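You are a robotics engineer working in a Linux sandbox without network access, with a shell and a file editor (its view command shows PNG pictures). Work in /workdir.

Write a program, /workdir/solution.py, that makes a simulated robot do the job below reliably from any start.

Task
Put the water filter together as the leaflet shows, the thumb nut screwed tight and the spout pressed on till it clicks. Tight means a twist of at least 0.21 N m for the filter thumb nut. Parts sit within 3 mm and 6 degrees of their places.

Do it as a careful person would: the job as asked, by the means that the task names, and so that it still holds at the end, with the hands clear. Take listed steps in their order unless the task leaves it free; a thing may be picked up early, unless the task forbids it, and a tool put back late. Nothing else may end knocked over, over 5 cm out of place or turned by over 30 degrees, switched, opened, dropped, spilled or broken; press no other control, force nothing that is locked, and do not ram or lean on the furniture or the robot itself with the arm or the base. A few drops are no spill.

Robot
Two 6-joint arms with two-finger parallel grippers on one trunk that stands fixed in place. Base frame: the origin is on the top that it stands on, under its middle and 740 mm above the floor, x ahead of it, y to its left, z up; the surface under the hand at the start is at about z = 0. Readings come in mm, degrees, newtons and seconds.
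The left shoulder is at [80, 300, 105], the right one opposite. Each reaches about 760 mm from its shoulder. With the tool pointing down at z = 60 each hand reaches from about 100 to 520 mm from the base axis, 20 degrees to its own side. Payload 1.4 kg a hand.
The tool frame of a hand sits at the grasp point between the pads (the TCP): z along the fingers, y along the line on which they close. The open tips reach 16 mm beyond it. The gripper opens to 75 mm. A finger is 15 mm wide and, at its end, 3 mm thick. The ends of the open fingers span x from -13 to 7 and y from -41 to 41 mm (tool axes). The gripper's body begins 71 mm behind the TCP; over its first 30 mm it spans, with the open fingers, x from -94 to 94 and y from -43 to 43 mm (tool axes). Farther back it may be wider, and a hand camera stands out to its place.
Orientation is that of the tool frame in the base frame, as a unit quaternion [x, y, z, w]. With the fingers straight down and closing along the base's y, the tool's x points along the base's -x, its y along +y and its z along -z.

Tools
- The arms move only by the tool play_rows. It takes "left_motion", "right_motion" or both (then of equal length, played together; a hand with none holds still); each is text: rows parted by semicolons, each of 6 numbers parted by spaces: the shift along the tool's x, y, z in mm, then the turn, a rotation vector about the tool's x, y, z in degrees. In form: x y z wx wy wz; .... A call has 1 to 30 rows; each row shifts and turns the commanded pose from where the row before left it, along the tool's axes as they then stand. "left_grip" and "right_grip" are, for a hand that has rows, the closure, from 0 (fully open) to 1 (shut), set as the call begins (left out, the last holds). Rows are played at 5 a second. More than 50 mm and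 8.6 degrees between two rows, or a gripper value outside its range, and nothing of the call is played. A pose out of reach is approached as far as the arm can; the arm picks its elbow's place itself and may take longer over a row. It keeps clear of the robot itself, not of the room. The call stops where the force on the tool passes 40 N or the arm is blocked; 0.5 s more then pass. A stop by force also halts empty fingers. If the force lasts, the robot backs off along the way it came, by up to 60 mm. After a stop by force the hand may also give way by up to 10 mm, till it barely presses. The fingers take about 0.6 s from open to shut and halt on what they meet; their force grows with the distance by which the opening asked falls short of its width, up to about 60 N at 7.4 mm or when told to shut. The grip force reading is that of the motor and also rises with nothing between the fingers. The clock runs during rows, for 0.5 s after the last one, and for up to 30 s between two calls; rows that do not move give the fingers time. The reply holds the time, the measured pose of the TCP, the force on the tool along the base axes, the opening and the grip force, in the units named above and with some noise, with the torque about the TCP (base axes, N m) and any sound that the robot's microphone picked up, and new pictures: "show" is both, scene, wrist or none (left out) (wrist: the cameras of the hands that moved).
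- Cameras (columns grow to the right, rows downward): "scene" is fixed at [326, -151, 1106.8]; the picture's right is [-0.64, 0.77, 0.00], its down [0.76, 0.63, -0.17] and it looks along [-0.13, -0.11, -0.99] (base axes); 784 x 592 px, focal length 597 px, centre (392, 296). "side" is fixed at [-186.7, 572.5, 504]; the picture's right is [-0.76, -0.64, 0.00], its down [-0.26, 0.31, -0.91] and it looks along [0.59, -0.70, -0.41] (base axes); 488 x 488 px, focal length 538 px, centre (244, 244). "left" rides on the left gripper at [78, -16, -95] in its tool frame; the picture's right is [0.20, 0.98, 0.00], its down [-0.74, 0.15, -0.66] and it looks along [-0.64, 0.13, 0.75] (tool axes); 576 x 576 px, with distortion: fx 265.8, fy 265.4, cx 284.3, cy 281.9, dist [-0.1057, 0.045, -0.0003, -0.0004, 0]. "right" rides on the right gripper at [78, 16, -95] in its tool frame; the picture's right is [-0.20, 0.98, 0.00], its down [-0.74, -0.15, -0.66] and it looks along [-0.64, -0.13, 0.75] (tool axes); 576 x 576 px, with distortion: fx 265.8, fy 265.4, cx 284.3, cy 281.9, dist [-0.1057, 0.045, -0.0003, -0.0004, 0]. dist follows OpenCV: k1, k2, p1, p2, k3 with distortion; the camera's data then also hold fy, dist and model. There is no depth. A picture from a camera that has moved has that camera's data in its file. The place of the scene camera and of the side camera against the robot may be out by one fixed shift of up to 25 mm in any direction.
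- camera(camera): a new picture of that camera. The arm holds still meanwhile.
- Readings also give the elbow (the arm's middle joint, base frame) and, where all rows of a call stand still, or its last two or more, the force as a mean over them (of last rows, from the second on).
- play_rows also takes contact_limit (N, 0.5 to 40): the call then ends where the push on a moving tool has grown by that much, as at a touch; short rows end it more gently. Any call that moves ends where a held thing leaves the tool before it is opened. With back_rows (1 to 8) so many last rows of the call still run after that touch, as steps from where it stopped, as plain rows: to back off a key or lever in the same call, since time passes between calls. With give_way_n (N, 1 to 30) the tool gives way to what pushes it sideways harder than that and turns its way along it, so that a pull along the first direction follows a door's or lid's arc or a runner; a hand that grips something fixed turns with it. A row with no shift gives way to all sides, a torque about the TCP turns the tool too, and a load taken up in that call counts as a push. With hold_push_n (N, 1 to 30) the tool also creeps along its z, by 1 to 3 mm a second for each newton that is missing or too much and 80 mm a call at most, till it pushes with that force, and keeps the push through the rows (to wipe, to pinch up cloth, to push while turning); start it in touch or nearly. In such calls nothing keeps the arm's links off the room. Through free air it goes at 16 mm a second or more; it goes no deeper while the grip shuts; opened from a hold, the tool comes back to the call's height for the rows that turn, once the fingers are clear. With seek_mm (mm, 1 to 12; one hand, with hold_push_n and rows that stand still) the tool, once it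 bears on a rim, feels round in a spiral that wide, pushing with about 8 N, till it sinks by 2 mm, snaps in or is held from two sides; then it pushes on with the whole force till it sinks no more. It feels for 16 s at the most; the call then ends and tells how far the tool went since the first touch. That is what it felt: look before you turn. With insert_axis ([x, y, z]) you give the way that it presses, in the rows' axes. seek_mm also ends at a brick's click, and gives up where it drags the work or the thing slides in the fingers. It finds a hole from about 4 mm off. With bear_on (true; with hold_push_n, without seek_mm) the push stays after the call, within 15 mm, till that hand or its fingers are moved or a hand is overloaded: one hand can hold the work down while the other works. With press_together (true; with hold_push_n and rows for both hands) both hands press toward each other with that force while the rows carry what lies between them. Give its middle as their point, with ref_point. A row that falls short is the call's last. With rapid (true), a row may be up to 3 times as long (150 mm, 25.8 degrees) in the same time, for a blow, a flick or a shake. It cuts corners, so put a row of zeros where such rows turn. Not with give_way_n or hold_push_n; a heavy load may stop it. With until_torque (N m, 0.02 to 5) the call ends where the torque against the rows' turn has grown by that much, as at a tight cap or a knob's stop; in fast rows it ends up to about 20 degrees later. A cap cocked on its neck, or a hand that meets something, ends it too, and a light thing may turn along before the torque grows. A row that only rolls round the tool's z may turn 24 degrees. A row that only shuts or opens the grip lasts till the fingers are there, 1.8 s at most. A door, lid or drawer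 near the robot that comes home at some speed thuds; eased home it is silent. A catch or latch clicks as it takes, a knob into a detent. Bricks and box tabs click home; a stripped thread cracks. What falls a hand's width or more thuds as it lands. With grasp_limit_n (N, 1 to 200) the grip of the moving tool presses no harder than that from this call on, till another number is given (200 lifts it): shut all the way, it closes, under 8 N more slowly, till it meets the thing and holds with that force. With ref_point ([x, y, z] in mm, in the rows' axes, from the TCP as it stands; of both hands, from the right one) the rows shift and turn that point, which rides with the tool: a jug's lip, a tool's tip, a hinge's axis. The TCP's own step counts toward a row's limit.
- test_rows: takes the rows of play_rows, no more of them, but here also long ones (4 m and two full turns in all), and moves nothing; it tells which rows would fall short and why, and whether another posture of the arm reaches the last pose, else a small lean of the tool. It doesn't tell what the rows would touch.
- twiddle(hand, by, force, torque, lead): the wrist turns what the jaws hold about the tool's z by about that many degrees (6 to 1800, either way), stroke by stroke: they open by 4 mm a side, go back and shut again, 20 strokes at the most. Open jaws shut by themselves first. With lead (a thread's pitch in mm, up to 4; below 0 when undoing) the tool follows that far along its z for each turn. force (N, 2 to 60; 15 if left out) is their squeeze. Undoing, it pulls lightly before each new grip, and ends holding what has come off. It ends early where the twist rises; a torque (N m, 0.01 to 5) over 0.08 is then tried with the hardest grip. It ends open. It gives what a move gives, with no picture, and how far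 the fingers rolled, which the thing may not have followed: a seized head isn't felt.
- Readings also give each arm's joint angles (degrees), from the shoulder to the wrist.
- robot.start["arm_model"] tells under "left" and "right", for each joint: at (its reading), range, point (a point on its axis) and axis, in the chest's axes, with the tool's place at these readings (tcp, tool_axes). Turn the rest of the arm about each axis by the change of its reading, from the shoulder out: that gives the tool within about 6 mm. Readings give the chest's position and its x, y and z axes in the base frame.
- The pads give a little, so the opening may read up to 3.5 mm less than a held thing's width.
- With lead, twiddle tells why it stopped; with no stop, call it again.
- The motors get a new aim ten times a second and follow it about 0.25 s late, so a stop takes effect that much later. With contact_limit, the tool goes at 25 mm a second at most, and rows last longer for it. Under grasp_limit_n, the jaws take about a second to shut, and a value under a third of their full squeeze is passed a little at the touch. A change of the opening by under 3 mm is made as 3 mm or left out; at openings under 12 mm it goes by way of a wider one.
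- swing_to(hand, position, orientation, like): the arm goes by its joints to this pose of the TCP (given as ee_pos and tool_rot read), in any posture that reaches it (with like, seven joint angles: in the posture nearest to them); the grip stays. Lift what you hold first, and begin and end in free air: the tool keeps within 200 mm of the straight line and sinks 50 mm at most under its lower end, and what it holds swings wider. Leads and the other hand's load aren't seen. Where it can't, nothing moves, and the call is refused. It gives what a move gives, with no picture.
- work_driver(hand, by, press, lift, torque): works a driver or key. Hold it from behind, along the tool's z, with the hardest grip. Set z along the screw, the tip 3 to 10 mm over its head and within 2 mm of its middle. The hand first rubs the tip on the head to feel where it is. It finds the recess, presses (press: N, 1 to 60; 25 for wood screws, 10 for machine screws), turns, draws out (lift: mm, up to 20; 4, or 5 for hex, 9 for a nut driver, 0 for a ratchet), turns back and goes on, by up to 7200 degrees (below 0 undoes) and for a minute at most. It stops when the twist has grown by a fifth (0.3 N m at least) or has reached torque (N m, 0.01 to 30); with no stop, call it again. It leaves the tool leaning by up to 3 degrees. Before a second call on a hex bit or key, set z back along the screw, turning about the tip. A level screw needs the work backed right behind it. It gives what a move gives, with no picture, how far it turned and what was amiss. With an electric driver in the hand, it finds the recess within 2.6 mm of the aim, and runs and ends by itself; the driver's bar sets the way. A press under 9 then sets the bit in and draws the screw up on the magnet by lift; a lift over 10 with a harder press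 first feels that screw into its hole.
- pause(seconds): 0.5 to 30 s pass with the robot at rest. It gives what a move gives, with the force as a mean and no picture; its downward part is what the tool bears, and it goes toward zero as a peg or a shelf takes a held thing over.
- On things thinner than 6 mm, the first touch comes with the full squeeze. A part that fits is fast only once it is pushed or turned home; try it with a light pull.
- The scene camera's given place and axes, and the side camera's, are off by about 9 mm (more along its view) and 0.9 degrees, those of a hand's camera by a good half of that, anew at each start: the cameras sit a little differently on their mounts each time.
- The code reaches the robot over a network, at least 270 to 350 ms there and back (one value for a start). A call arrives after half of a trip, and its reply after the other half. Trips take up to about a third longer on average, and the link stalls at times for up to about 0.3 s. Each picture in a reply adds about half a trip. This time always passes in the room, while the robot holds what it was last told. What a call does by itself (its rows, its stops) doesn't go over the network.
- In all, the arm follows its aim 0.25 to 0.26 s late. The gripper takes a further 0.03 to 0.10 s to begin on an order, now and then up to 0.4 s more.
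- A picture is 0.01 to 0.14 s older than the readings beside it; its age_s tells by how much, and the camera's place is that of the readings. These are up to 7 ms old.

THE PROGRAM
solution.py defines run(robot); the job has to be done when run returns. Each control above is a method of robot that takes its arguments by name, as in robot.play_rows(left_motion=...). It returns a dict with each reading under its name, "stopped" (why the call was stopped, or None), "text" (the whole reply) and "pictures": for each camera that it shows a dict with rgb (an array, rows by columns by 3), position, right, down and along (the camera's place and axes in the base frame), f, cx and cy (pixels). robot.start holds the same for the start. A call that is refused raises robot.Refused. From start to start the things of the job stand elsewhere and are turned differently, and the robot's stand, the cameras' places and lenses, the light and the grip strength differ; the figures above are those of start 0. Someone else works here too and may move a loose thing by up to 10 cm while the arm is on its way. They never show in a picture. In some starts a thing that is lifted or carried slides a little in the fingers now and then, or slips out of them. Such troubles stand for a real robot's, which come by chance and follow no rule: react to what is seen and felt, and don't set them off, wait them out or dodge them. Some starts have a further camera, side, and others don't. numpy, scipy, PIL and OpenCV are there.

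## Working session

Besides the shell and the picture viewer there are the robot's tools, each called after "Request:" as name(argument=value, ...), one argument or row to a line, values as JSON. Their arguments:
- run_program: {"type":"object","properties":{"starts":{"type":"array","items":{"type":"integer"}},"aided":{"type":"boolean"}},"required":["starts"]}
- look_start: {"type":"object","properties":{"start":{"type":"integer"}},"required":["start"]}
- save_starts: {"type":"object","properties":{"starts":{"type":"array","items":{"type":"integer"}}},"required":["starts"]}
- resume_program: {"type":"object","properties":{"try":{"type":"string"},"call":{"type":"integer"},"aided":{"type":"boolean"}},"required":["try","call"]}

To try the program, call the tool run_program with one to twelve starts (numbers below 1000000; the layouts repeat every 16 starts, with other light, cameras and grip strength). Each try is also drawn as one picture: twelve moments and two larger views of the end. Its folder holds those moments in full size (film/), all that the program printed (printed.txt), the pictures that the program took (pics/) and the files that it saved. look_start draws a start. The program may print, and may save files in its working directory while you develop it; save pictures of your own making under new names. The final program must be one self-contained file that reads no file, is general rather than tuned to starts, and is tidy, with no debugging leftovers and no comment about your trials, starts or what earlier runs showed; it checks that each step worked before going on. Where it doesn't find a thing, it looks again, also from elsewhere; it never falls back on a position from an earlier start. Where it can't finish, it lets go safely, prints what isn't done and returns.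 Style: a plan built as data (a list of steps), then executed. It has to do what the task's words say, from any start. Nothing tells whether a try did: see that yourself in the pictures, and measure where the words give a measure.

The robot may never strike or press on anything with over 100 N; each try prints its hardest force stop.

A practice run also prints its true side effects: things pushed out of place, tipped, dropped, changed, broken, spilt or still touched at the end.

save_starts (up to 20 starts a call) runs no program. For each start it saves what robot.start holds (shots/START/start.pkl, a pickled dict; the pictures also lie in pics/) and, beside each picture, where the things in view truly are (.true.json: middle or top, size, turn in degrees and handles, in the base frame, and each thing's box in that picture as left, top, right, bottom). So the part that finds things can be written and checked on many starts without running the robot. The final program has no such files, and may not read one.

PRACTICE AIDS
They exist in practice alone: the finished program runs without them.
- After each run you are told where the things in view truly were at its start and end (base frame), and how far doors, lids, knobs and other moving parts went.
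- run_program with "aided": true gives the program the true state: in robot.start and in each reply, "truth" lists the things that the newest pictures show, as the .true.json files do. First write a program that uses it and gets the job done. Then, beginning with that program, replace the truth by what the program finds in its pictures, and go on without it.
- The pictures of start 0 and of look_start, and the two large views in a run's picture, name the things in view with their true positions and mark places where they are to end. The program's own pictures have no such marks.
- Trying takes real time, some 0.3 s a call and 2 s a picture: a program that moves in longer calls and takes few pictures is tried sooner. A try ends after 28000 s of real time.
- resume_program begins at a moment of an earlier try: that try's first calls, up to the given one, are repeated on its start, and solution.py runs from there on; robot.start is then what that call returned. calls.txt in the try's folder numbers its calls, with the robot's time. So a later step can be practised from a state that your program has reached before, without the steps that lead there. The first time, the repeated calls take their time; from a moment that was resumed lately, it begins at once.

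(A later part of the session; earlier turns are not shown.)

View /workdir/v/scenes0.png

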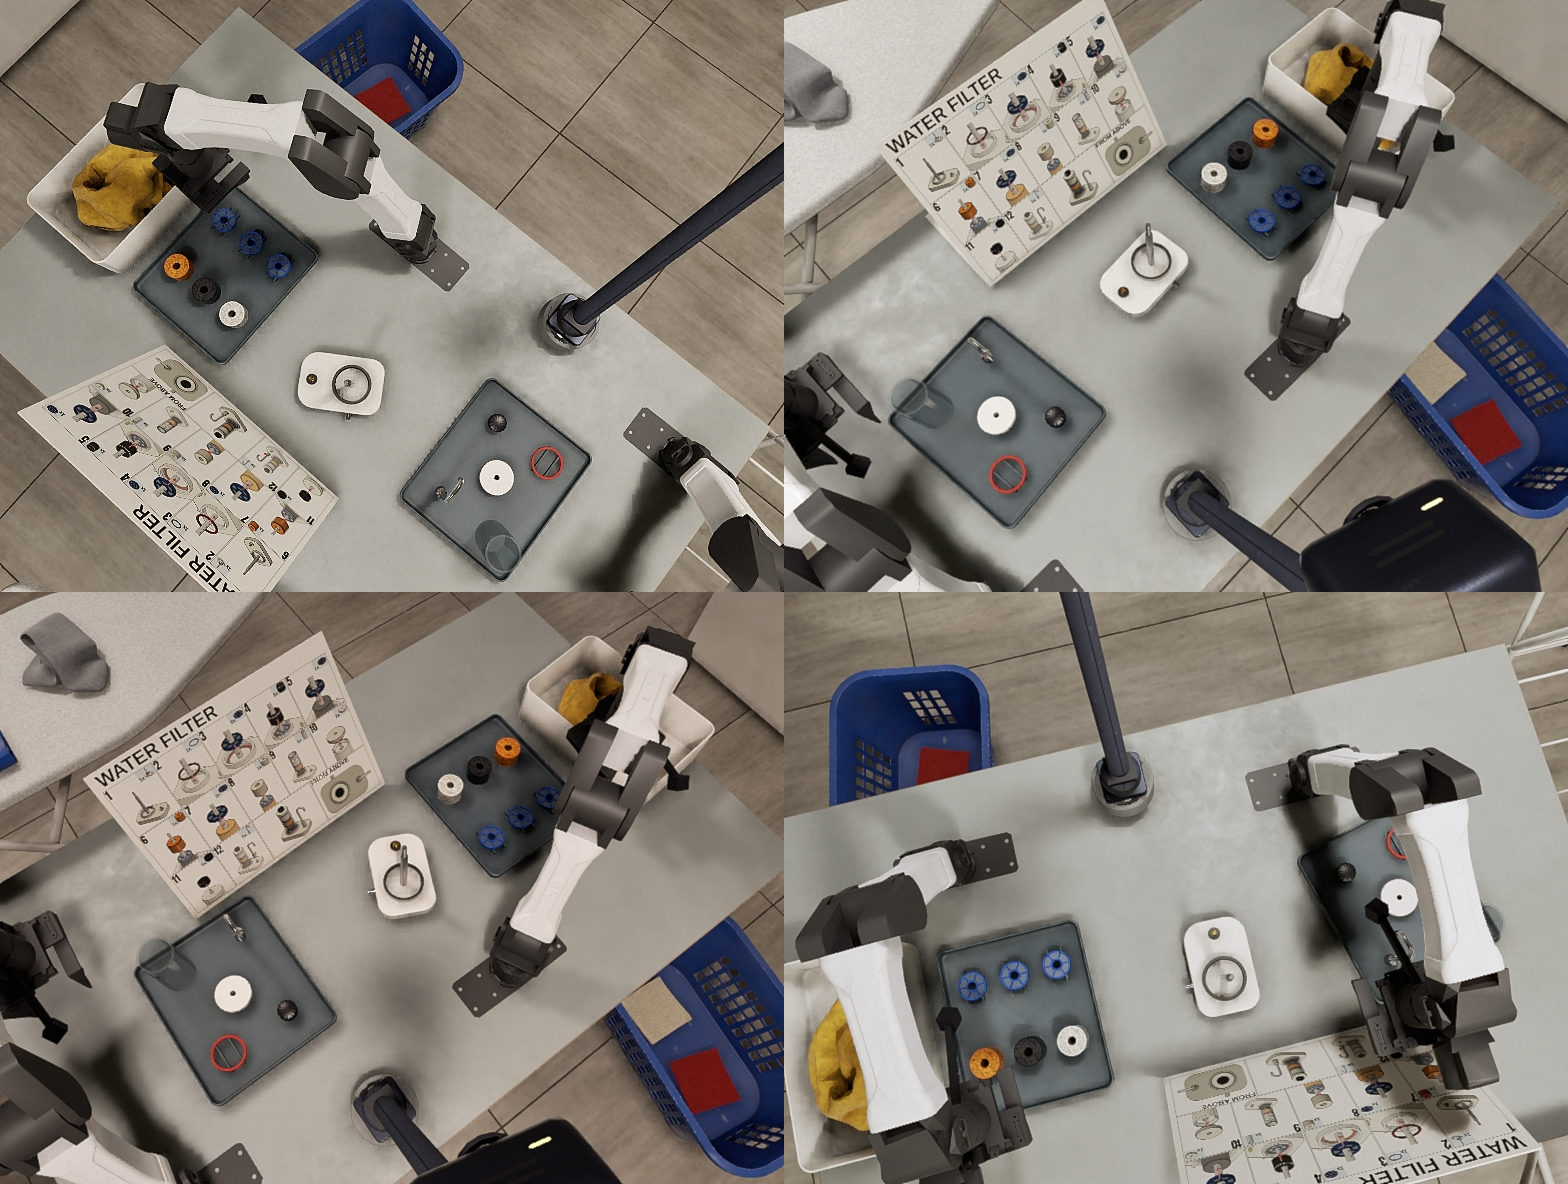

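View /workdir/v/scenes1.png

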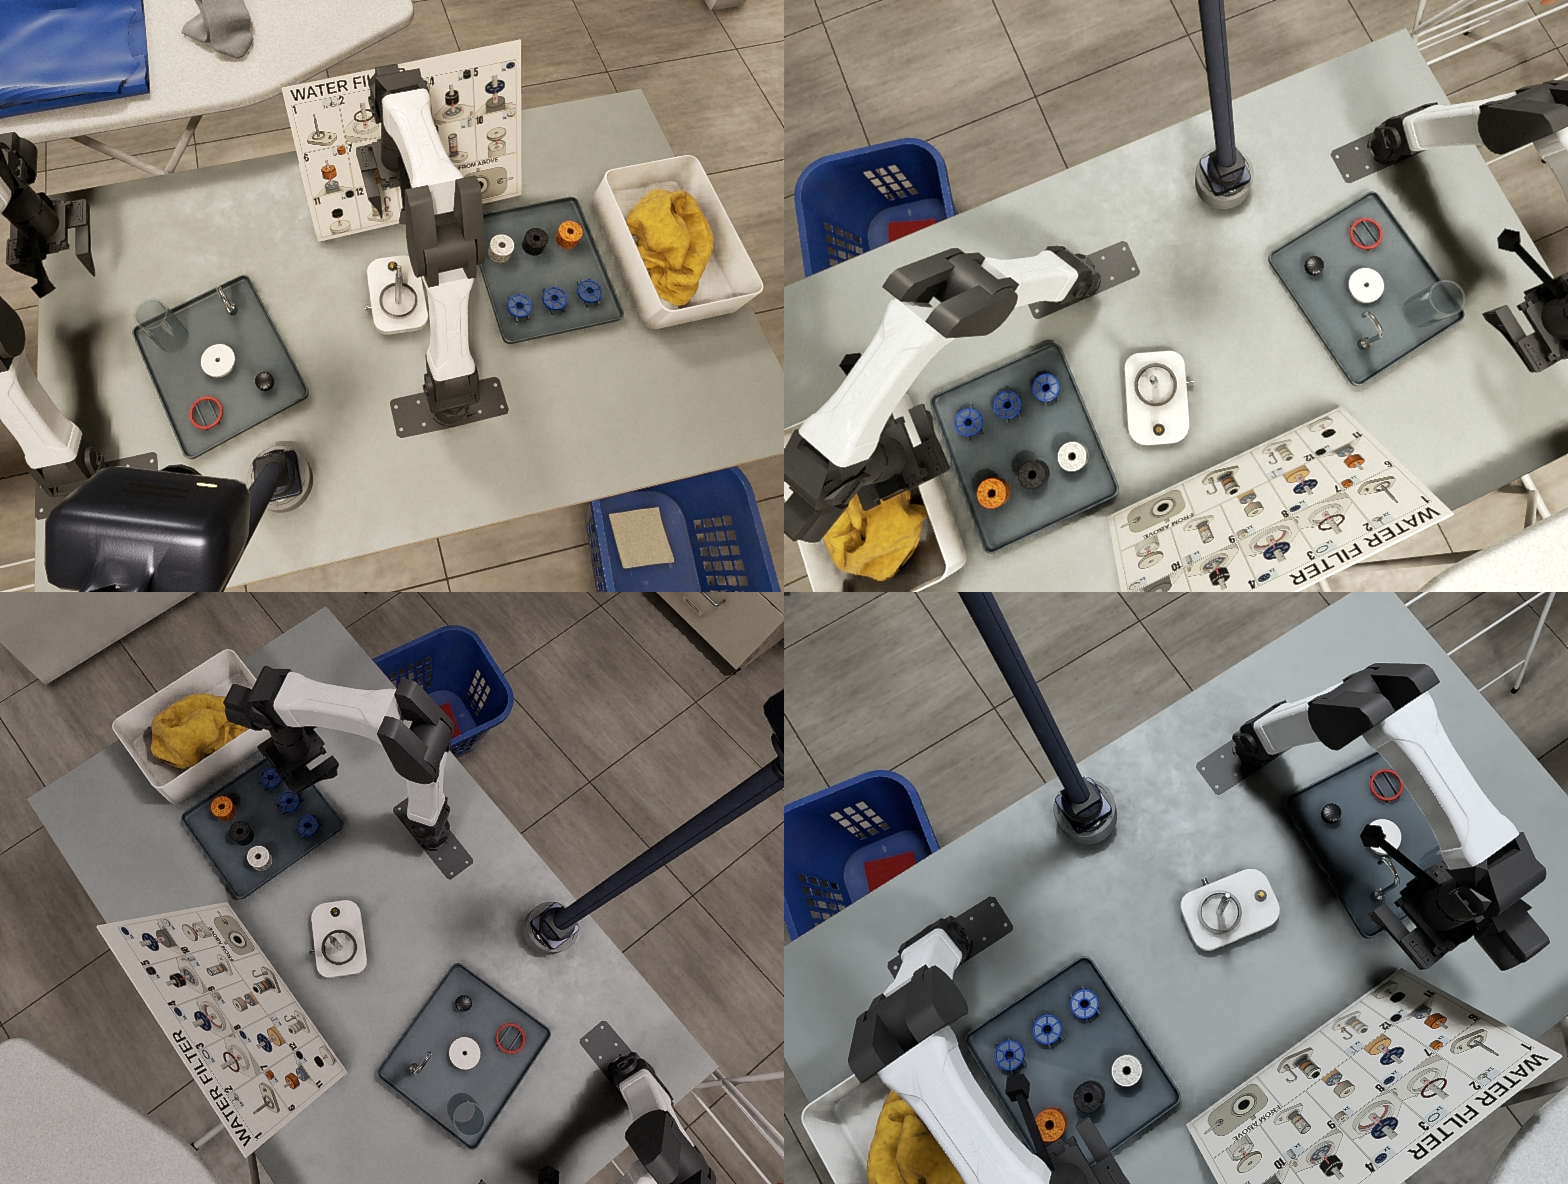

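View /workdir/v/scenes2.png

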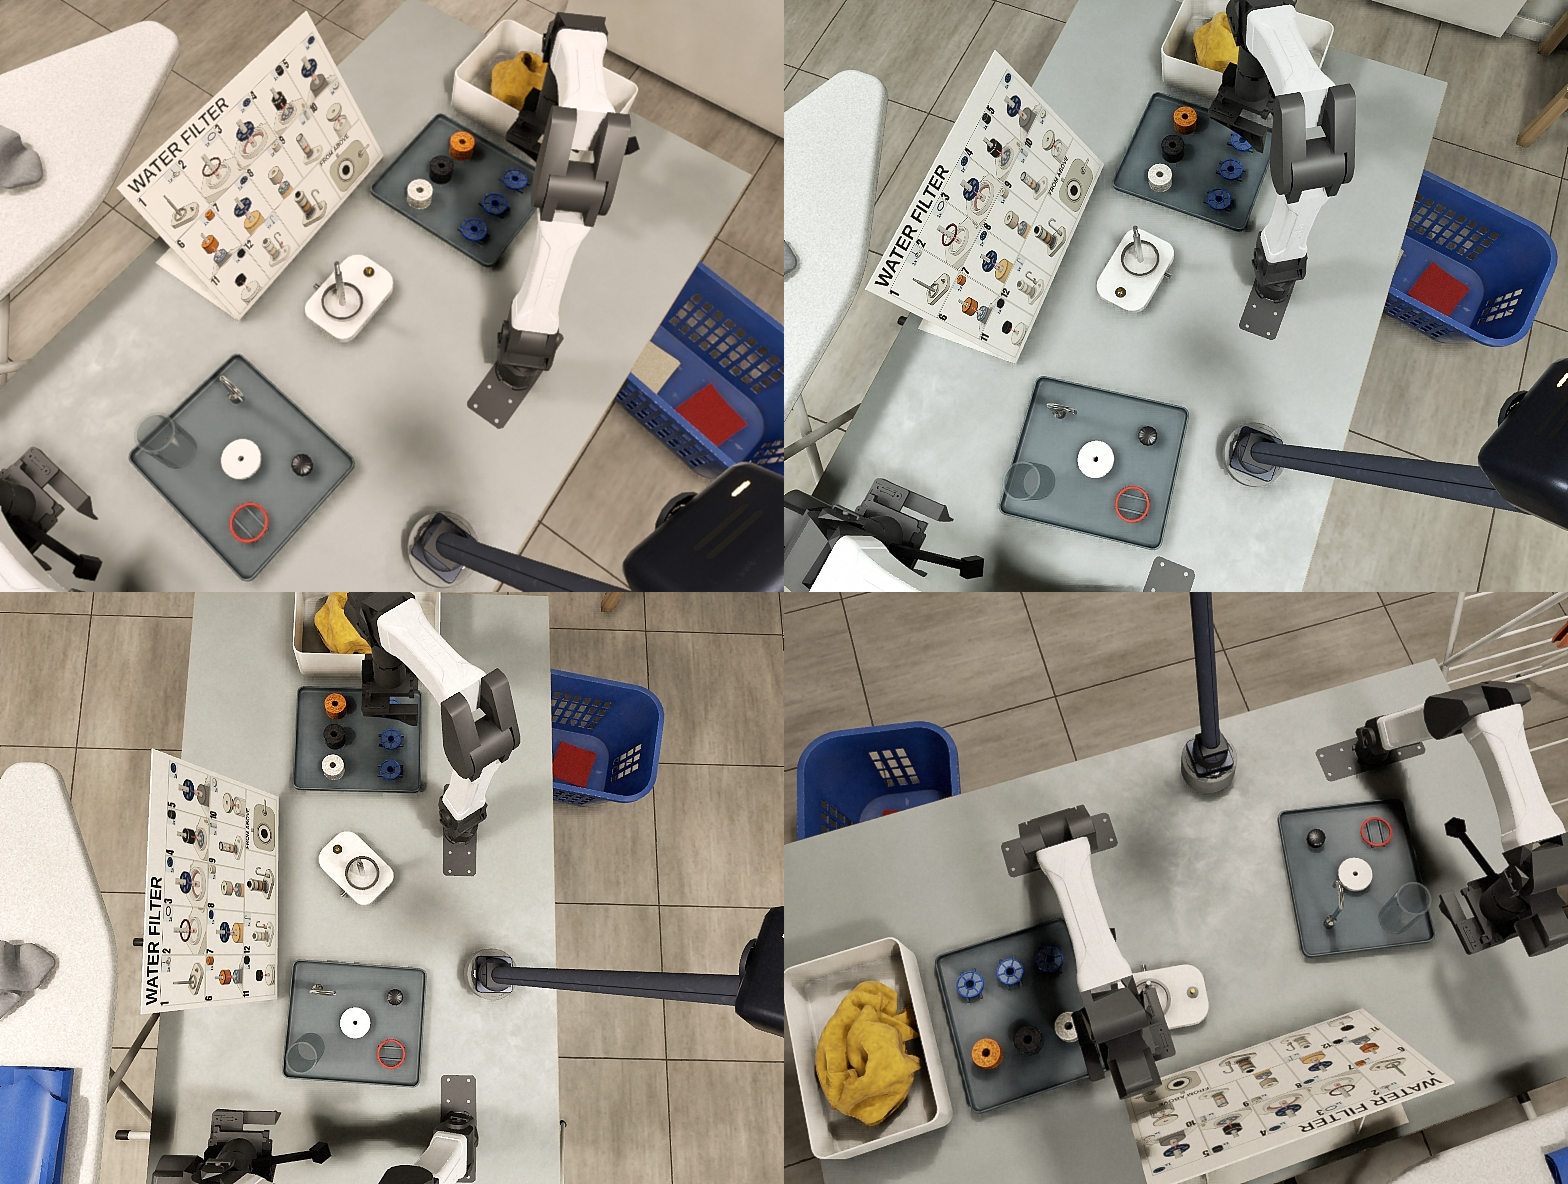

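View /workdir/v/scenes3.png

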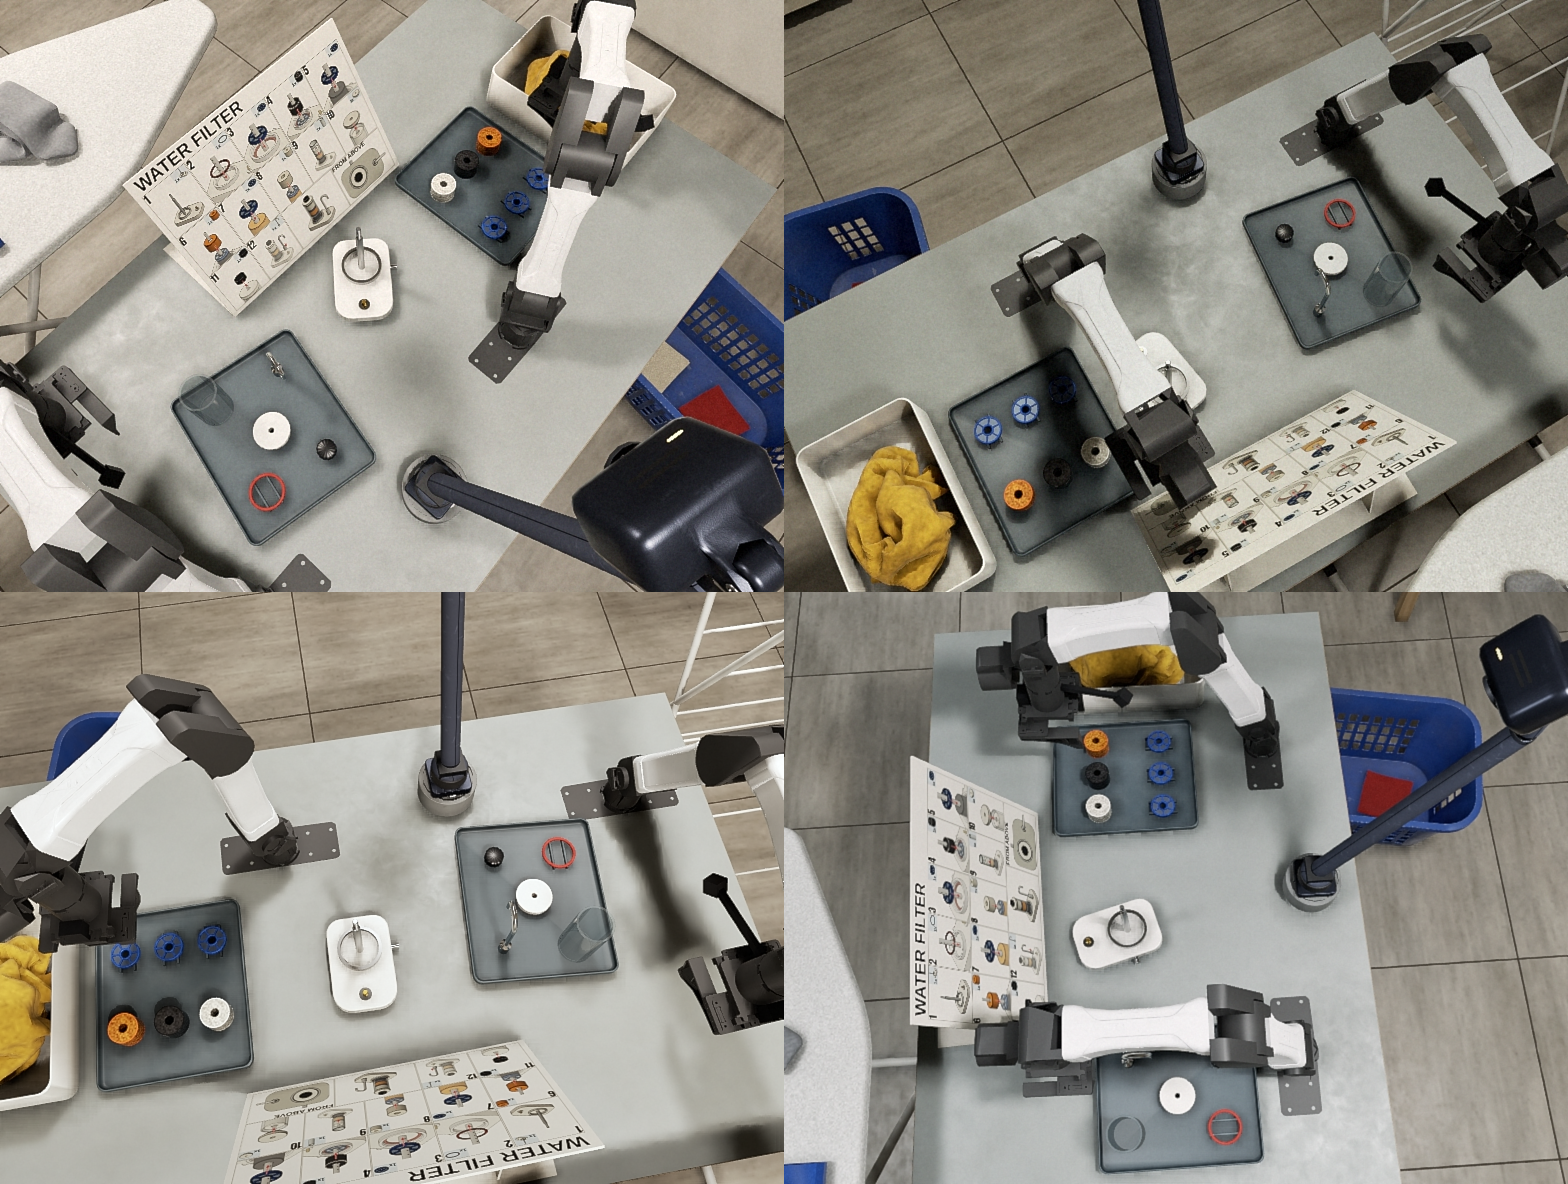

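Request:
look_start(
  start=1,
)

```text
time: 0.0
left_ee_pos: [399.0, 292.6, 115.0]
left_tool_rot: [-0.005, 1.0, -0.01, -0.001]
left_ft_force: [-0.8, -0.3, -0.3]
left_torque: [0.01, 0.01, 0.01]
left_finger_gap: 75.0
left_finger_force: 0.0
left_joint angles: [0.6, 25.0, 0.0, 76.3, 78.8, 88.9, 1.1]
left_elbow: [190.9, 299.0, 344.0]
right_ee_pos: [188.2, -629.0, 116.3]
right_tool_rot: [0.011, 1.0, 0.003, -0.002]
right_ft_force: [1.0, 1.0, 0.2]
right_torque: [0.02, -0.01, -0.01]
right_finger_gap: 75.0
right_finger_force: 0.0
right_joint angles: [-62.5, 22.7, 0.0, 79.3, 78.5, 89.9, -61.2]
right_elbow: [115.8, -408.1, 349.0]
chest position: [-0.1, -0.0, 104.9]
chest axes: [[1.0, 0.0, 0.0], [0.0, 1.0, 0.0], [0.0, 0.0, 1.0]]
pictures: runs/002_start1/pics/000_scene.png, runs/002_start1/pics/000_right.png, runs/002_start1/pics/000_left.png, runs/002_start1/pics/000_side.png
```

```bash
cd /workdir; python3 -c "
from PIL import Image
im=Image.new('RGB',(488*4,488*2))
for i in range(8):
    im.paste(Image.open(f'shots/{i}/pics/000_side.png'),((i%4)*488,(i//4)*488))
im.save('v/sides.png')
"
```

```text
(no output)
```

View /workdir/v/sides.png

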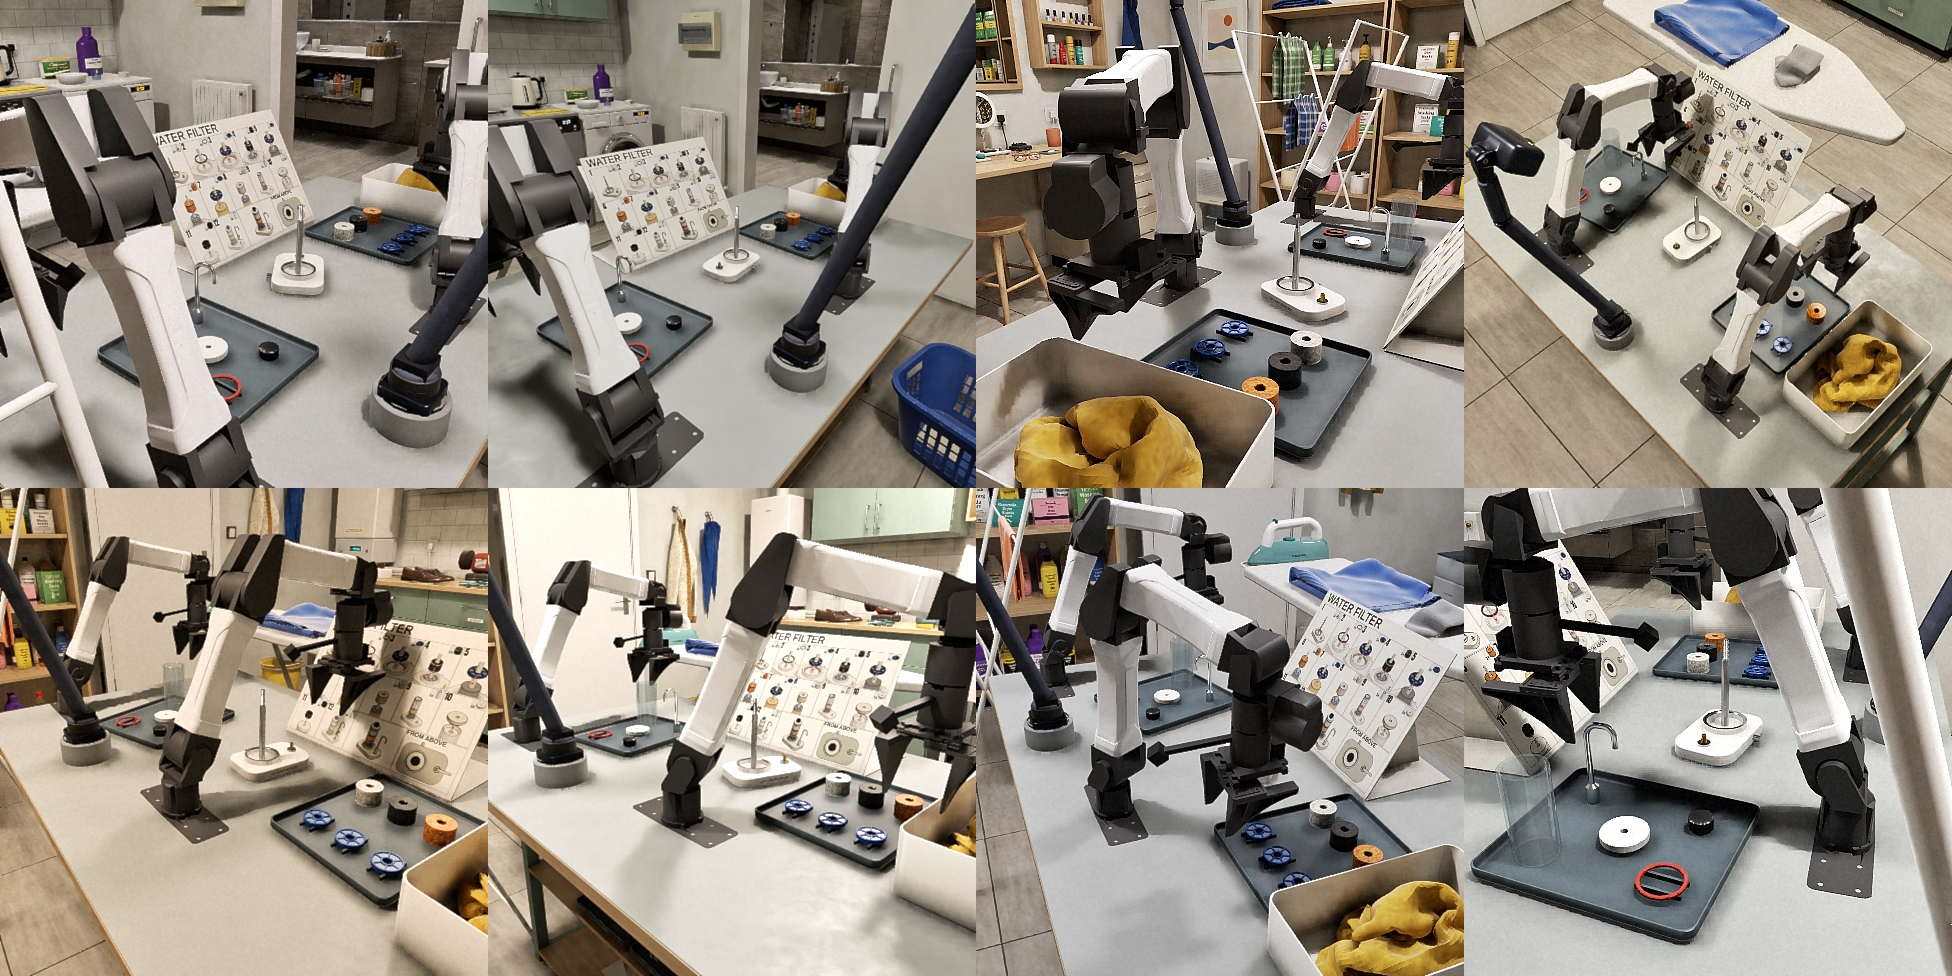

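View /workdir/runs/002_start1/pics/000_scene.png

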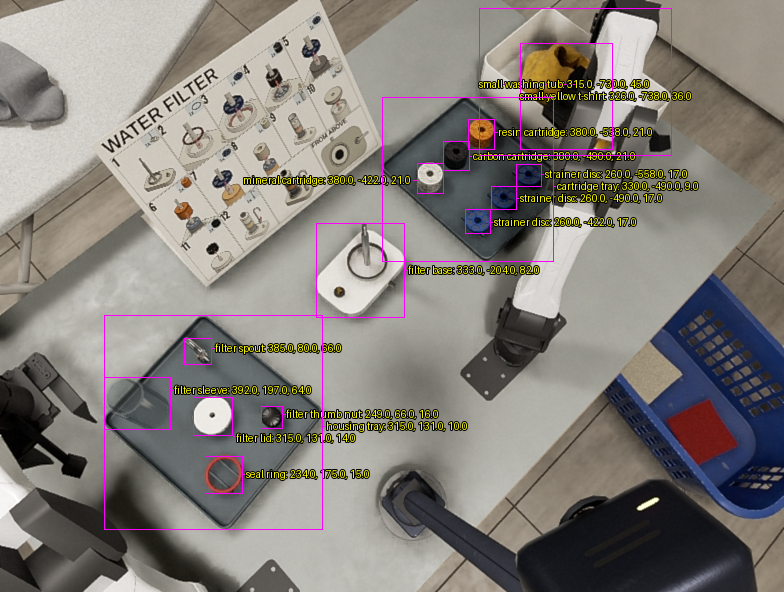

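```bash
cd /workdir; python3 -c "
import numpy, scipy, cv2, PIL; print(numpy.__version__, scipy.__version__, cv2.__version__, PIL.__version__)
try:
    import matplotlib; print('mpl')
except Exception as e: print(e)
"; ls runs runs/*; which gcc g++ cc
```

```text
2.3.5 1.16.1 4.12.0 12.3.0
No module named 'matplotlib'
runs:
002_start1

runs/002_start1:
picswhich: no gcc in (/usr/local/sbin:/usr/local/bin:/usr/sbin:/usr/bin:/sbin:/bin)
which: no g++ in (/usr/local/sbin:/usr/local/bin:/usr/sbin:/usr/bin:/sbin:/bin)
which: no cc in (/usr/local/sbin:/usr/local/bin:/usr/sbin:/usr/bin:/sbin:/bin)
```

```bash
cd /workdir; cat > solution.py <<'EOF'
import numpy as np, pickle
from scipy.spatial.transform import Rotation as Rot

DOWN = np.diag([-1.0, 1.0, -1.0])
def ori(yaw=0, pitch=0):
    return Rot.from_euler('z', yaw, degrees=True).as_matrix() @ Rot.from_euler('y', -pitch, degrees=True).as_matrix() @ DOWN

class Arm:
    def __init__(s, robot, name):
        s.robot, s.name = robot, name
        s.take(robot.start)
        s.cp, s.cR = s.p.copy(), s.R.copy()
    def take(s, r):
        s.p = np.array(r[s.name + '_ee_pos'], float)
        s.R = Rot.from_quat(r[s.name + '_tool_rot']).as_matrix()
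        s.r = r
    def go(s, p, R=None, step=30, **kw):
        R = s.cR if R is None else R
        p = np.array(p, float)
        w = Rot.from_matrix(s.cR.T @ R).as_rotvec()
        n = int(max(1, np.ceil(np.linalg.norm(p - s.cp) / step), np.ceil(np.degrees(np.linalg.norm(w)) / 7)))
        rows = []
        Rk = s.cR
        for k in range(n):
            rows.append(list(Rk.T @ (p - s.cp) / n) + list(np.degrees(w) / n))
            Rk = Rk @ Rot.from_rotvec(w / n).as_matrix()
        txt = '; '.join(' '.join('%.3f' % v for v in r) for r in rows)
        r = s.robot.play_rows(**{s.name + '_motion': txt}, **kw)
        s.cp, s.cR = p, R
        s.take(r)
        print(s.name, 'to', p, 'err', np.round(s.p - p, 1), np.round(Rot.from_matrix(s.R @ R.T).as_rotvec(degrees=True), 2), r['stopped'], r['time'], r[s.name+'_ft_force'], r[s.name+'_joint angles'])
        return r

def run(robot):
    L = Arm(robot, 'left'); R = Arm(robot, 'right')
    r = L.go([380, 290, 260], ori(0, 0), show='both')
    print(r['text']); print(r.keys())
    for z, x in ((250, 530), (165, 475), (90, 440)):
        ys = (290, 160, 30) if z > 200 else ((0, 160, 290) if z > 100 else (290, 200))
        for y in ys:
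            if z < 200 and abs(y - 80) < 100:
                L.go([x, y, 250], ori(0, 45))
            L.go([x, y, z], ori(0, 40), show='wrist')
            if z < 200:
                L.go([x, y, 250], ori(0, 45))
    L.go([380, 290, 260], ori(0, 0), show='both')
    r = robot.camera(camera='left'); print(r['text'])
EOF
```

```text
(no output)
```

Request:
run_program(
  starts=[3],
  aided=true,
)

```text
start 3: the program ran to its end; ended at 33 s after 18 calls; force stops 0; side effects: none; picture: runs/003_start3/film.png
truly, at the start (base frame, mm): filter base middle [326.0, 80.0, 82.0], turned 178.0 degrees; seal ring middle [206.0, 420.0, 15.0], turned -76.0 degrees; strainer disc middle [260.0, -172.0, 17.0], turned -90.0 degrees; carbon cartridge middle [380.0, -240.0, 21.0], turned -90.0 degrees; strainer disc middle [260.0, -240.0, 17.0], turned -90.0 degrees; resin cartridge middle [380.0, -308.0, 21.0], turned -90.0 degrees; strainer disc middle [260.0, -308.0, 17.0], turned -90.0 degrees; mineral cartridge middle [380.0, -172.0, 21.0], turned -90.0 degrees; filter sleeve middle [361.0, 457.0, 64.0], turned -76.0 degrees; filter lid middle [291.0, 384.0, 14.0], turned -76.0 degrees; filter thumb nut middle [231.0, 313.0, 16.0], turned -76.0 degrees; filter spout middle [366.0, 340.0, 66.0], turned -166.0 degrees; cartridge tray middle [330.0, -240.0, 9.0], turned -90.0 degrees; housing tray middle [291.0, 384.0, 10.0], turned -76.0 degrees; filter leaflet middle [569.0, 158.0, 133.0], turned -90.0 degrees; small yellow t-shirt middle [326.0, -488.0, 36.0], its own corners (two of the hem, then the upper outer ends) [[301.0, -536.0, 5.0], [309.0, -468.0, 5.0], [294.0, -404.0, 5.0], [367.0, -533.0, 5.0]], the middle of its top edge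 [344.0, -428.0, 40.0], 19% lying open
truly, at the end (base frame, mm): filter base middle [339.0, 154.0, 82.0], turned -156.0 degrees; seal ring middle [205.0, 420.0, 15.0], turned -77.0 degrees; strainer disc middle [260.0, -172.0, 17.0], turned -90.0 degrees; carbon cartridge middle [380.0, -240.0, 21.0], turned -90.0 degrees; strainer disc middle [260.0, -240.0, 17.0], turned -90.0 degrees; resin cartridge middle [380.0, -308.0, 21.0], turned -90.0 degrees; strainer disc middle [260.0, -308.0, 17.0], turned -90.0 degrees; mineral cartridge middle [380.0, -172.0, 21.0], turned -90.0 degrees; filter sleeve middle [361.0, 457.0, 64.0], turned -77.0 degrees; filter lid middle [291.0, 384.0, 14.0], turned -77.0 degrees; filter thumb nut middle [231.0, 313.0, 16.0], turned -77.0 degrees; filter spout middle [366.0, 340.0, 66.0], turned -167.0 degrees; cartridge tray middle [330.0, -240.0, 9.0], turned -90.0 degrees; housing tray middle [291.0, 384.0, 10.0], turned -77.0 degrees; small yellow t-shirt middle [326.0, -488.0, 36.0], its own corners (two of the hem, then the upper outer ends) [[301.0, -536.0, 5.0], [309.0, -468.0, 5.0], [294.0, -404.0, 5.0], [367.0, -533.0, 5.0]], the middle of its top edge [344.0, -428.0, 40.0], 19% lying open; small washing tub middle [315.0, -480.0, 45.0], turned -90.0 degrees
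'right_ee_pos', 'right_tool_rot', 'right_ft_force', 'right_torque', 'right_finger_gap', 'right_finger_force', 'right_joint angles', 'right_elbow', "left joints allow a turn about the tool's z of", 'chest position', 'chest axes', 'truth', 'pictures'])
left to [530. 290. 250.] err [   3.4    0.9 -118.4] [-1.01  4.11 -0.25] None 3.5 [6.5, -0.8, 1.4] [0.9, 21.4, 0.0, 82.1, 40.7, 89.6, 1.1]
left to [530. 160. 250.] err [ 12.    1.2 -99. ] [-1.22 -0.96 -1.66] None 5.5 [-5.5, 2.3, -3.0] [18.1, 24.2, 0.0, 75.8, 39.9, 99.9, 13.4]
left to [530.  30. 250.] err [ 15.9   1.  -94.7] [-1.49 -1.37 -1.27] None 7.6 [-7.6, 5.5, -4.0] [32.8, 42.5, 0.0, 45.6, 54.4, 109.2, 25.5]
left to [475.   0. 250.] err [  13.     1.6 -114.6] [ 0.83  2.44 -1.39] None 9.2 [5.9, -4.1, 2.0] [40.6, 33.2, 0.0, 65.5, 46.2, 115.8, 30.7]
left to [475.   0. 165.] err [ 12.2   0.9 -84.8] [ 0.3  -0.96 -0.5 ] None 10.7 [-0.9, -1.0, 1.1] [40.4, 34.5, 0.0, 75.3, 36.6, 115.0, 32.1]
left to [475.   0. 250.] err [  18.2   -0.7 -123.3] [-0.41  1.46  0.08] None 12.3 [0.1, 0.5, -2.9] [40.5, 33.5, 0.0, 67.4, 43.1, 116.5, 32.1]
left to [475. 160. 250.] err [  18.2   -5.4 -100.8] [-2.73 -0.54  2.71] None 14.4 [5.0, -5.1, 4.8] [22.4, 11.1, 0.0, 95.6, 29.9, 105.8, 19.9]
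left to [475. 160. 165.] err [ 19.3 -17.5 -81.6] [-4.82 -2.96  1.17] None 15.9 [0.2, -5.5, 5.4] [22.5, 15.5, 0.0, 104.3, 18.6, 102.4, 20.6]
left to [475. 160. 250.] err [  18.4  -11.  -115.5] [-3.41 -0.33  0.45] None 17.5 [-0.4, -1.6, -1.4] [22.4, 11.5, 0.0, 98.6, 26.2, 103.8, 18.7]
left to [475. 290. 165.] err [ 10.8   1.8 -95.1] [-0.72 -0.6   2.3 ] None 19.6 [1.4, -0.6, 2.0] [1.5, 9.9, 0.0, 113.4, 16.2, 91.9, 3.4]
left to [475. 290. 250.] err [  15.     0.3 -112.1] [-0.8  -0.65  1.03] None 21.3 [0.3, -0.1, -1.9] [1.5, 4.1, 0.0, 106.7, 23.6, 91.3, 2.4]
left to [440. 290.  90.] err [ 18.3   0.7 -79. ] [-0.25 -1.84  1.01] None 23.3 [-9.8, -1.8, 18.3] [1.7, 9.8, 0.0, 129.2, -0.8, 91.6, 2.2]
left to [440. 290. 250.] err [  17.     1.2 -114.1] [-0.44 -0.43  1.06] None 25.6 [0.2, -0.3, -1.5] [1.7, -2.8, 0.0, 114.1, 23.4, 91.6, 2.2]
left to [440. 200.  90.] err [ 10.7   9.4 -79. ] [ 1.94 -0.86  0.71] None 27.9 [-10.3, 2.4, 15.9] [17.1, 11.7, 0.0, 126.0, 3.2, 103.0, 12.4]
left to [440. 200. 250.] err [  16.3    4.3 -115.1] [-0.16 -0.28  0.68] None 30.1 [0.0, 1.0, -3.3] [17.3, 0.5, 0.0, 110.7, 24.9, 102.5, 13.0]
left to [380. 290. 260.] err [  17.8    1.9 -106.2] [ 0.11 -2.64  1.26] None 32.3 [-5.3, -0.9, -4.4] [1.1, 23.0, 0.0, 69.9, 84.5, 90.2, 2.5]
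taken
```

```bash
cd /workdir; cat runs/003_start3/printed.txt | head -40; cat runs/003_start3/calls.txt | cut -c1-400; ls runs/003_start3 runs/003_start3/*
```

```text
left to [380. 290. 260.] err [  14.9    1.5 -111.6] [-0.92  0.11  0.34] None 1.2 [-2.1, -0.7, -2.4] [0.8, 24.8, 0.0, 68.9, 86.3, 89.1, 1.2]
time: 1.2
left_ee_pos: [394.9, 291.5, 148.4]
left_tool_rot: [-0.003, 1.0, -0.008, -0.001]
left_ft_force: [-2.1, -0.7, -2.4]
left_torque: [-0.03, -0.05, 0.03]
left_finger_gap: 75.0
left_finger_force: 0.1
left_joint angles: [0.8, 24.8, 0.0, 68.9, 86.3, 89.1, 1.2]
left_elbow: [190.9, 298.1, 344.9]
left hand out of reach, approached as far as the arm can: row 2 (row 2: joint 4 at its end (1 is at the shoulder); short by 18.0 mm and 0.0 degrees)
right_ee_pos: [399.7, -292.9, 121.7]
right_tool_rot: [0.004, 1.0, 0.01, -0.003]
right_ft_force: [0.0, -0.5, -0.2]
right_torque: [0.01, 0.01, -0.01]
right_finger_gap: 75.0
right_finger_force: 0.0
right_joint angles: [0.6, 25.5, 0.0, 74.0, 80.8, 88.9, 1.0]
right_elbow: [193.9, -298.9, 343.2]
left joints allow a turn about the tool's z of: [120.0, -120.0]
chest position: [-0.0, -0.2, 105.1]
chest axes: [[1.0, 0.0, 0.0], [0.0, 1.0, 0.0], [0.0, 0.0, 1.0]]
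dict_keys(['stopped', 'text', 'time', 'left_ee_pos', 'left_tool_rot', 'left_ft_force', 'left_torque', 'left_finger_gap', 'left_finger_force', 'left_joint angles', 'left_elbow', 'left hand out of reach, approached as far as the arm can', 'right_ee_pos', 'right_tool_rot', 'right_ft_force', 'right_torque', 'right_finger_gap', 'right_finger_force', 'right_joint angles', 'right_elbow', "left joints allow a turn about the tool's z of", 'chest position', 'chest axes', 'truth', 'pictures'])
left to [530. 290. 250.] err [   3.4    0.9 -118.4] [-1.01  4.11 -0.25] None 3.5 [6.5, -0.8, 1.4] [0.9, 21.4, 0.0, 82.1, 40.7, 89.6, 1.1]
left to [530. 160. 250.] err [ 12.    1.2 -99. ] [-1.22 -0.96 -1.66] None 5.5 [-5.5, 2.3, -3.0] [18.1, 24.2, 0.0, 75.8, 39.9, 99.9, 13.4]
left to [530.  30. 250.] err [ 15.9   1.  -94.7] [-1.49 -1.37 -1.27] None 7.6 [-7.6, 5.5, -4.0] [32.8, 42.5, 0.0, 45.6, 54.4, 109.2, 25.5]
left to [475.   0. 250.] err [  13.     1.6 -114.6] [ 0.83  2.44 -1.39] None 9.2 [5.9, -4.1, 2.0] [40.6, 33.2, 0.0, 65.5, 46.2, 115.8, 30.7]
left to [475.   0. 165.] err [ 12.2   0.9 -84.8] [ 0.3  -0.96 -0.5 ] None 10.7 [-0.9, -1.0, 1.1] [40.4, 34.5, 0.0, 75.3, 36.6, 115.0, 32.1]
left to [475.   0. 250.] err [  18.2   -0.7 -123.3] [-0.41  1.46  0.08] None 12.3 [0.1, 0.5, -2.9] [40.5, 33.5, 0.0, 67.4, 43.1, 116.5, 32.1]
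left to [475. 160. 250.] err [  18.2   -5.4 -100.8] [-2.73 -0.54  2.71] None 14.4 [5.0, -5.1, 4.8] [22.4, 11.1, 0.0, 95.6, 29.9, 105.8, 19.9]
left to [475. 160. 165.] err [ 19.3 -17.5 -81.6] [-4.82 -2.96  1.17] None 15.9 [0.2, -5.5, 5.4] [22.5, 15.5, 0.0, 104.3, 18.6, 102.4, 20.6]
left to [475. 160. 250.] err [  18.4  -11.  -115.5] [-3.41 -0.33  0.45] None 17.5 [-0.4, -1.6, -1.4] [22.4, 11.5, 0.0, 98.6, 26.2, 103.8, 18.7]
left to [475. 290. 165.] err [ 10.8   1.8 -95.1] [-0.72 -0.6   2.3 ] None 19.6 [1.4, -0.6, 2.0] [1.5, 9.9, 0.0, 113.4, 16.2, 91.9, 3.4]
left to [475. 290. 250.] err [  15.     0.3 -112.1] [-0.8  -0.65  1.03] None 21.3 [0.3, -0.1, -1.9] [1.5, 4.1, 0.0, 106.7, 23.6, 91.3, 2.4]
left to [440. 290.  90.] err [ 18.3   0.7 -79. ] [-0.25 -1.84  1.01] None 23.3 [-9.8, -1.8, 18.3] [1.7, 9.8, 0.0, 129.2, -0.8, 91.6, 2.2]
left to [440. 290. 250.] err [  17.     1.2 -114.1] [-0.44 -0.43  1.06] None 25.6 [0.2, -0.3, -1.5] [1.7, -2.8, 0.0, 114.1, 23.4, 91.6, 2.2]
left to [440. 200.  90.] err [ 10.7   9.4 -79. ] [ 1.94 -0.86  0.71] None 27.9 [-10.3, 2.4, 15.9] [17.1, 11.7, 0.0, 126.0, 3.2, 103.0, 12.4]
left to [440. 200. 250.] err [  16.3    4.3 -115.1] [-0.16 -0.28  0.68] None 30.1 [0.0, 1.0, -3.3] [17.3, 0.5, 0.0, 110.7, 24.9, 102.5, 13.0]
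left to [380. 290. 260.] err [  17.8    1.9 -106.2] [ 0.11 -2.64  1.26] None 32.3 [-5.3, -0.9, -4.4] [1.1, 23.0, 0.0, 69.9, 84.5, 90.2, 2.5]
taken
1 1.2 s play_rows
2 3.5 s play_rows
3 5.5 s play_rows
4 7.6 s play_rows
5 9.2 s play_rows
6 10.7 s play_rows
7 12.3 s play_rows
8 14.4 s play_rows
9 15.9 s play_rows
10 17.5 s play_rows
11 19.6 s play_rows
12 21.3 s play_rows
13 23.3 s play_rows
14 25.6 s play_rows
15 27.9 s play_rows
16 30.1 s play_rows
17 32.3 s play_rows
18 33.0 s camera
runs/003_start3/calls.txt
runs/003_start3/film.png
runs/003_start3/printed.txt
runs/003_start3/solution.py

runs/003_start3:
calls.txt
film
film.png
pics
printed.txt
solution.py

runs/003_start3/film:
00_0s.png
01_1s.png
02_1s.png
03_8s.png
04_14s.png
05_14s.png
06_20s.png
07_20s.png
08_26s.png
09_32s.png
10_32s.png
11_33s.png

runs/003_start3/pics:
000_left.json
000_left.png
000_right.json
000_right.png
000_scene.json
000_scene.png
000_side.json
000_side.png
001_left.json
001_left.png
001_scene.json
001_scene.png
002_left.json
002_left.png
003_left.json
003_left.png
004_left.json
004_left.png
007_left.json
007_left.png
011_left.json
011_left.png
013_left.json
013_left.png
016_left.json
016_left.png
019_left.json
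019_left.png
021_left.json
021_left.png
021_scene.json
021_scene.png
022_left.json
022_left.png
```

View /workdir/runs/003_start3/film.png

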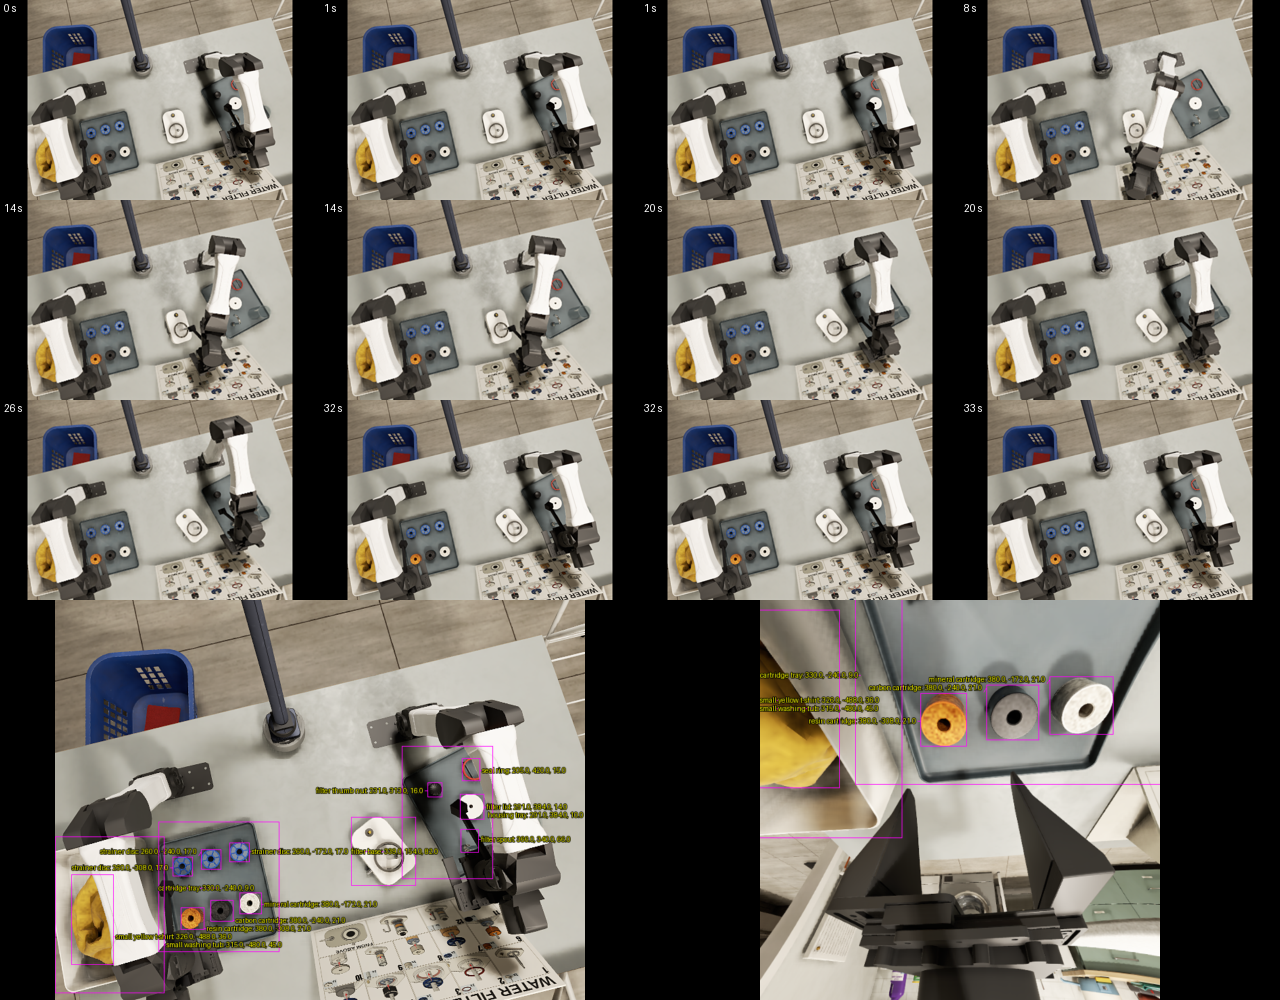

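```bash
cd /workdir; cat > mont.py <<'EOF'
import sys
from PIL import Image
def mont(files, out, cols=3, scale=1.0, rot=0, crop=None):
    ims=[Image.open(f).convert('RGB') if isinstance(f,str) else Image.fromarray(f) for f in files]
    if crop: ims=[i.crop(crop) for i in ims]
    if rot: ims=[i.rotate(rot) for i in ims]
    ims=[i.resize((int(i.width*scale),int(i.height*scale)),Image.LANCZOS) for i in ims]
    w=max(i.width for i in ims);h=max(i.height for i in ims)
    rows=(len(ims)+cols-1)//cols
    im=Image.new('RGB',(w*cols,h*rows))
    for k,i in enumerate(ims): im.paste(i,((k%cols)*w,(k//cols)*h))
    im.save(out)
EOF
python3 -c "
from mont import *
mont([f'runs/003_start3/pics/{n}_left.png' for n in ('002','003','004','007','011','013')],'v/a.png',rot=180)"
```

```text
(no output)
```

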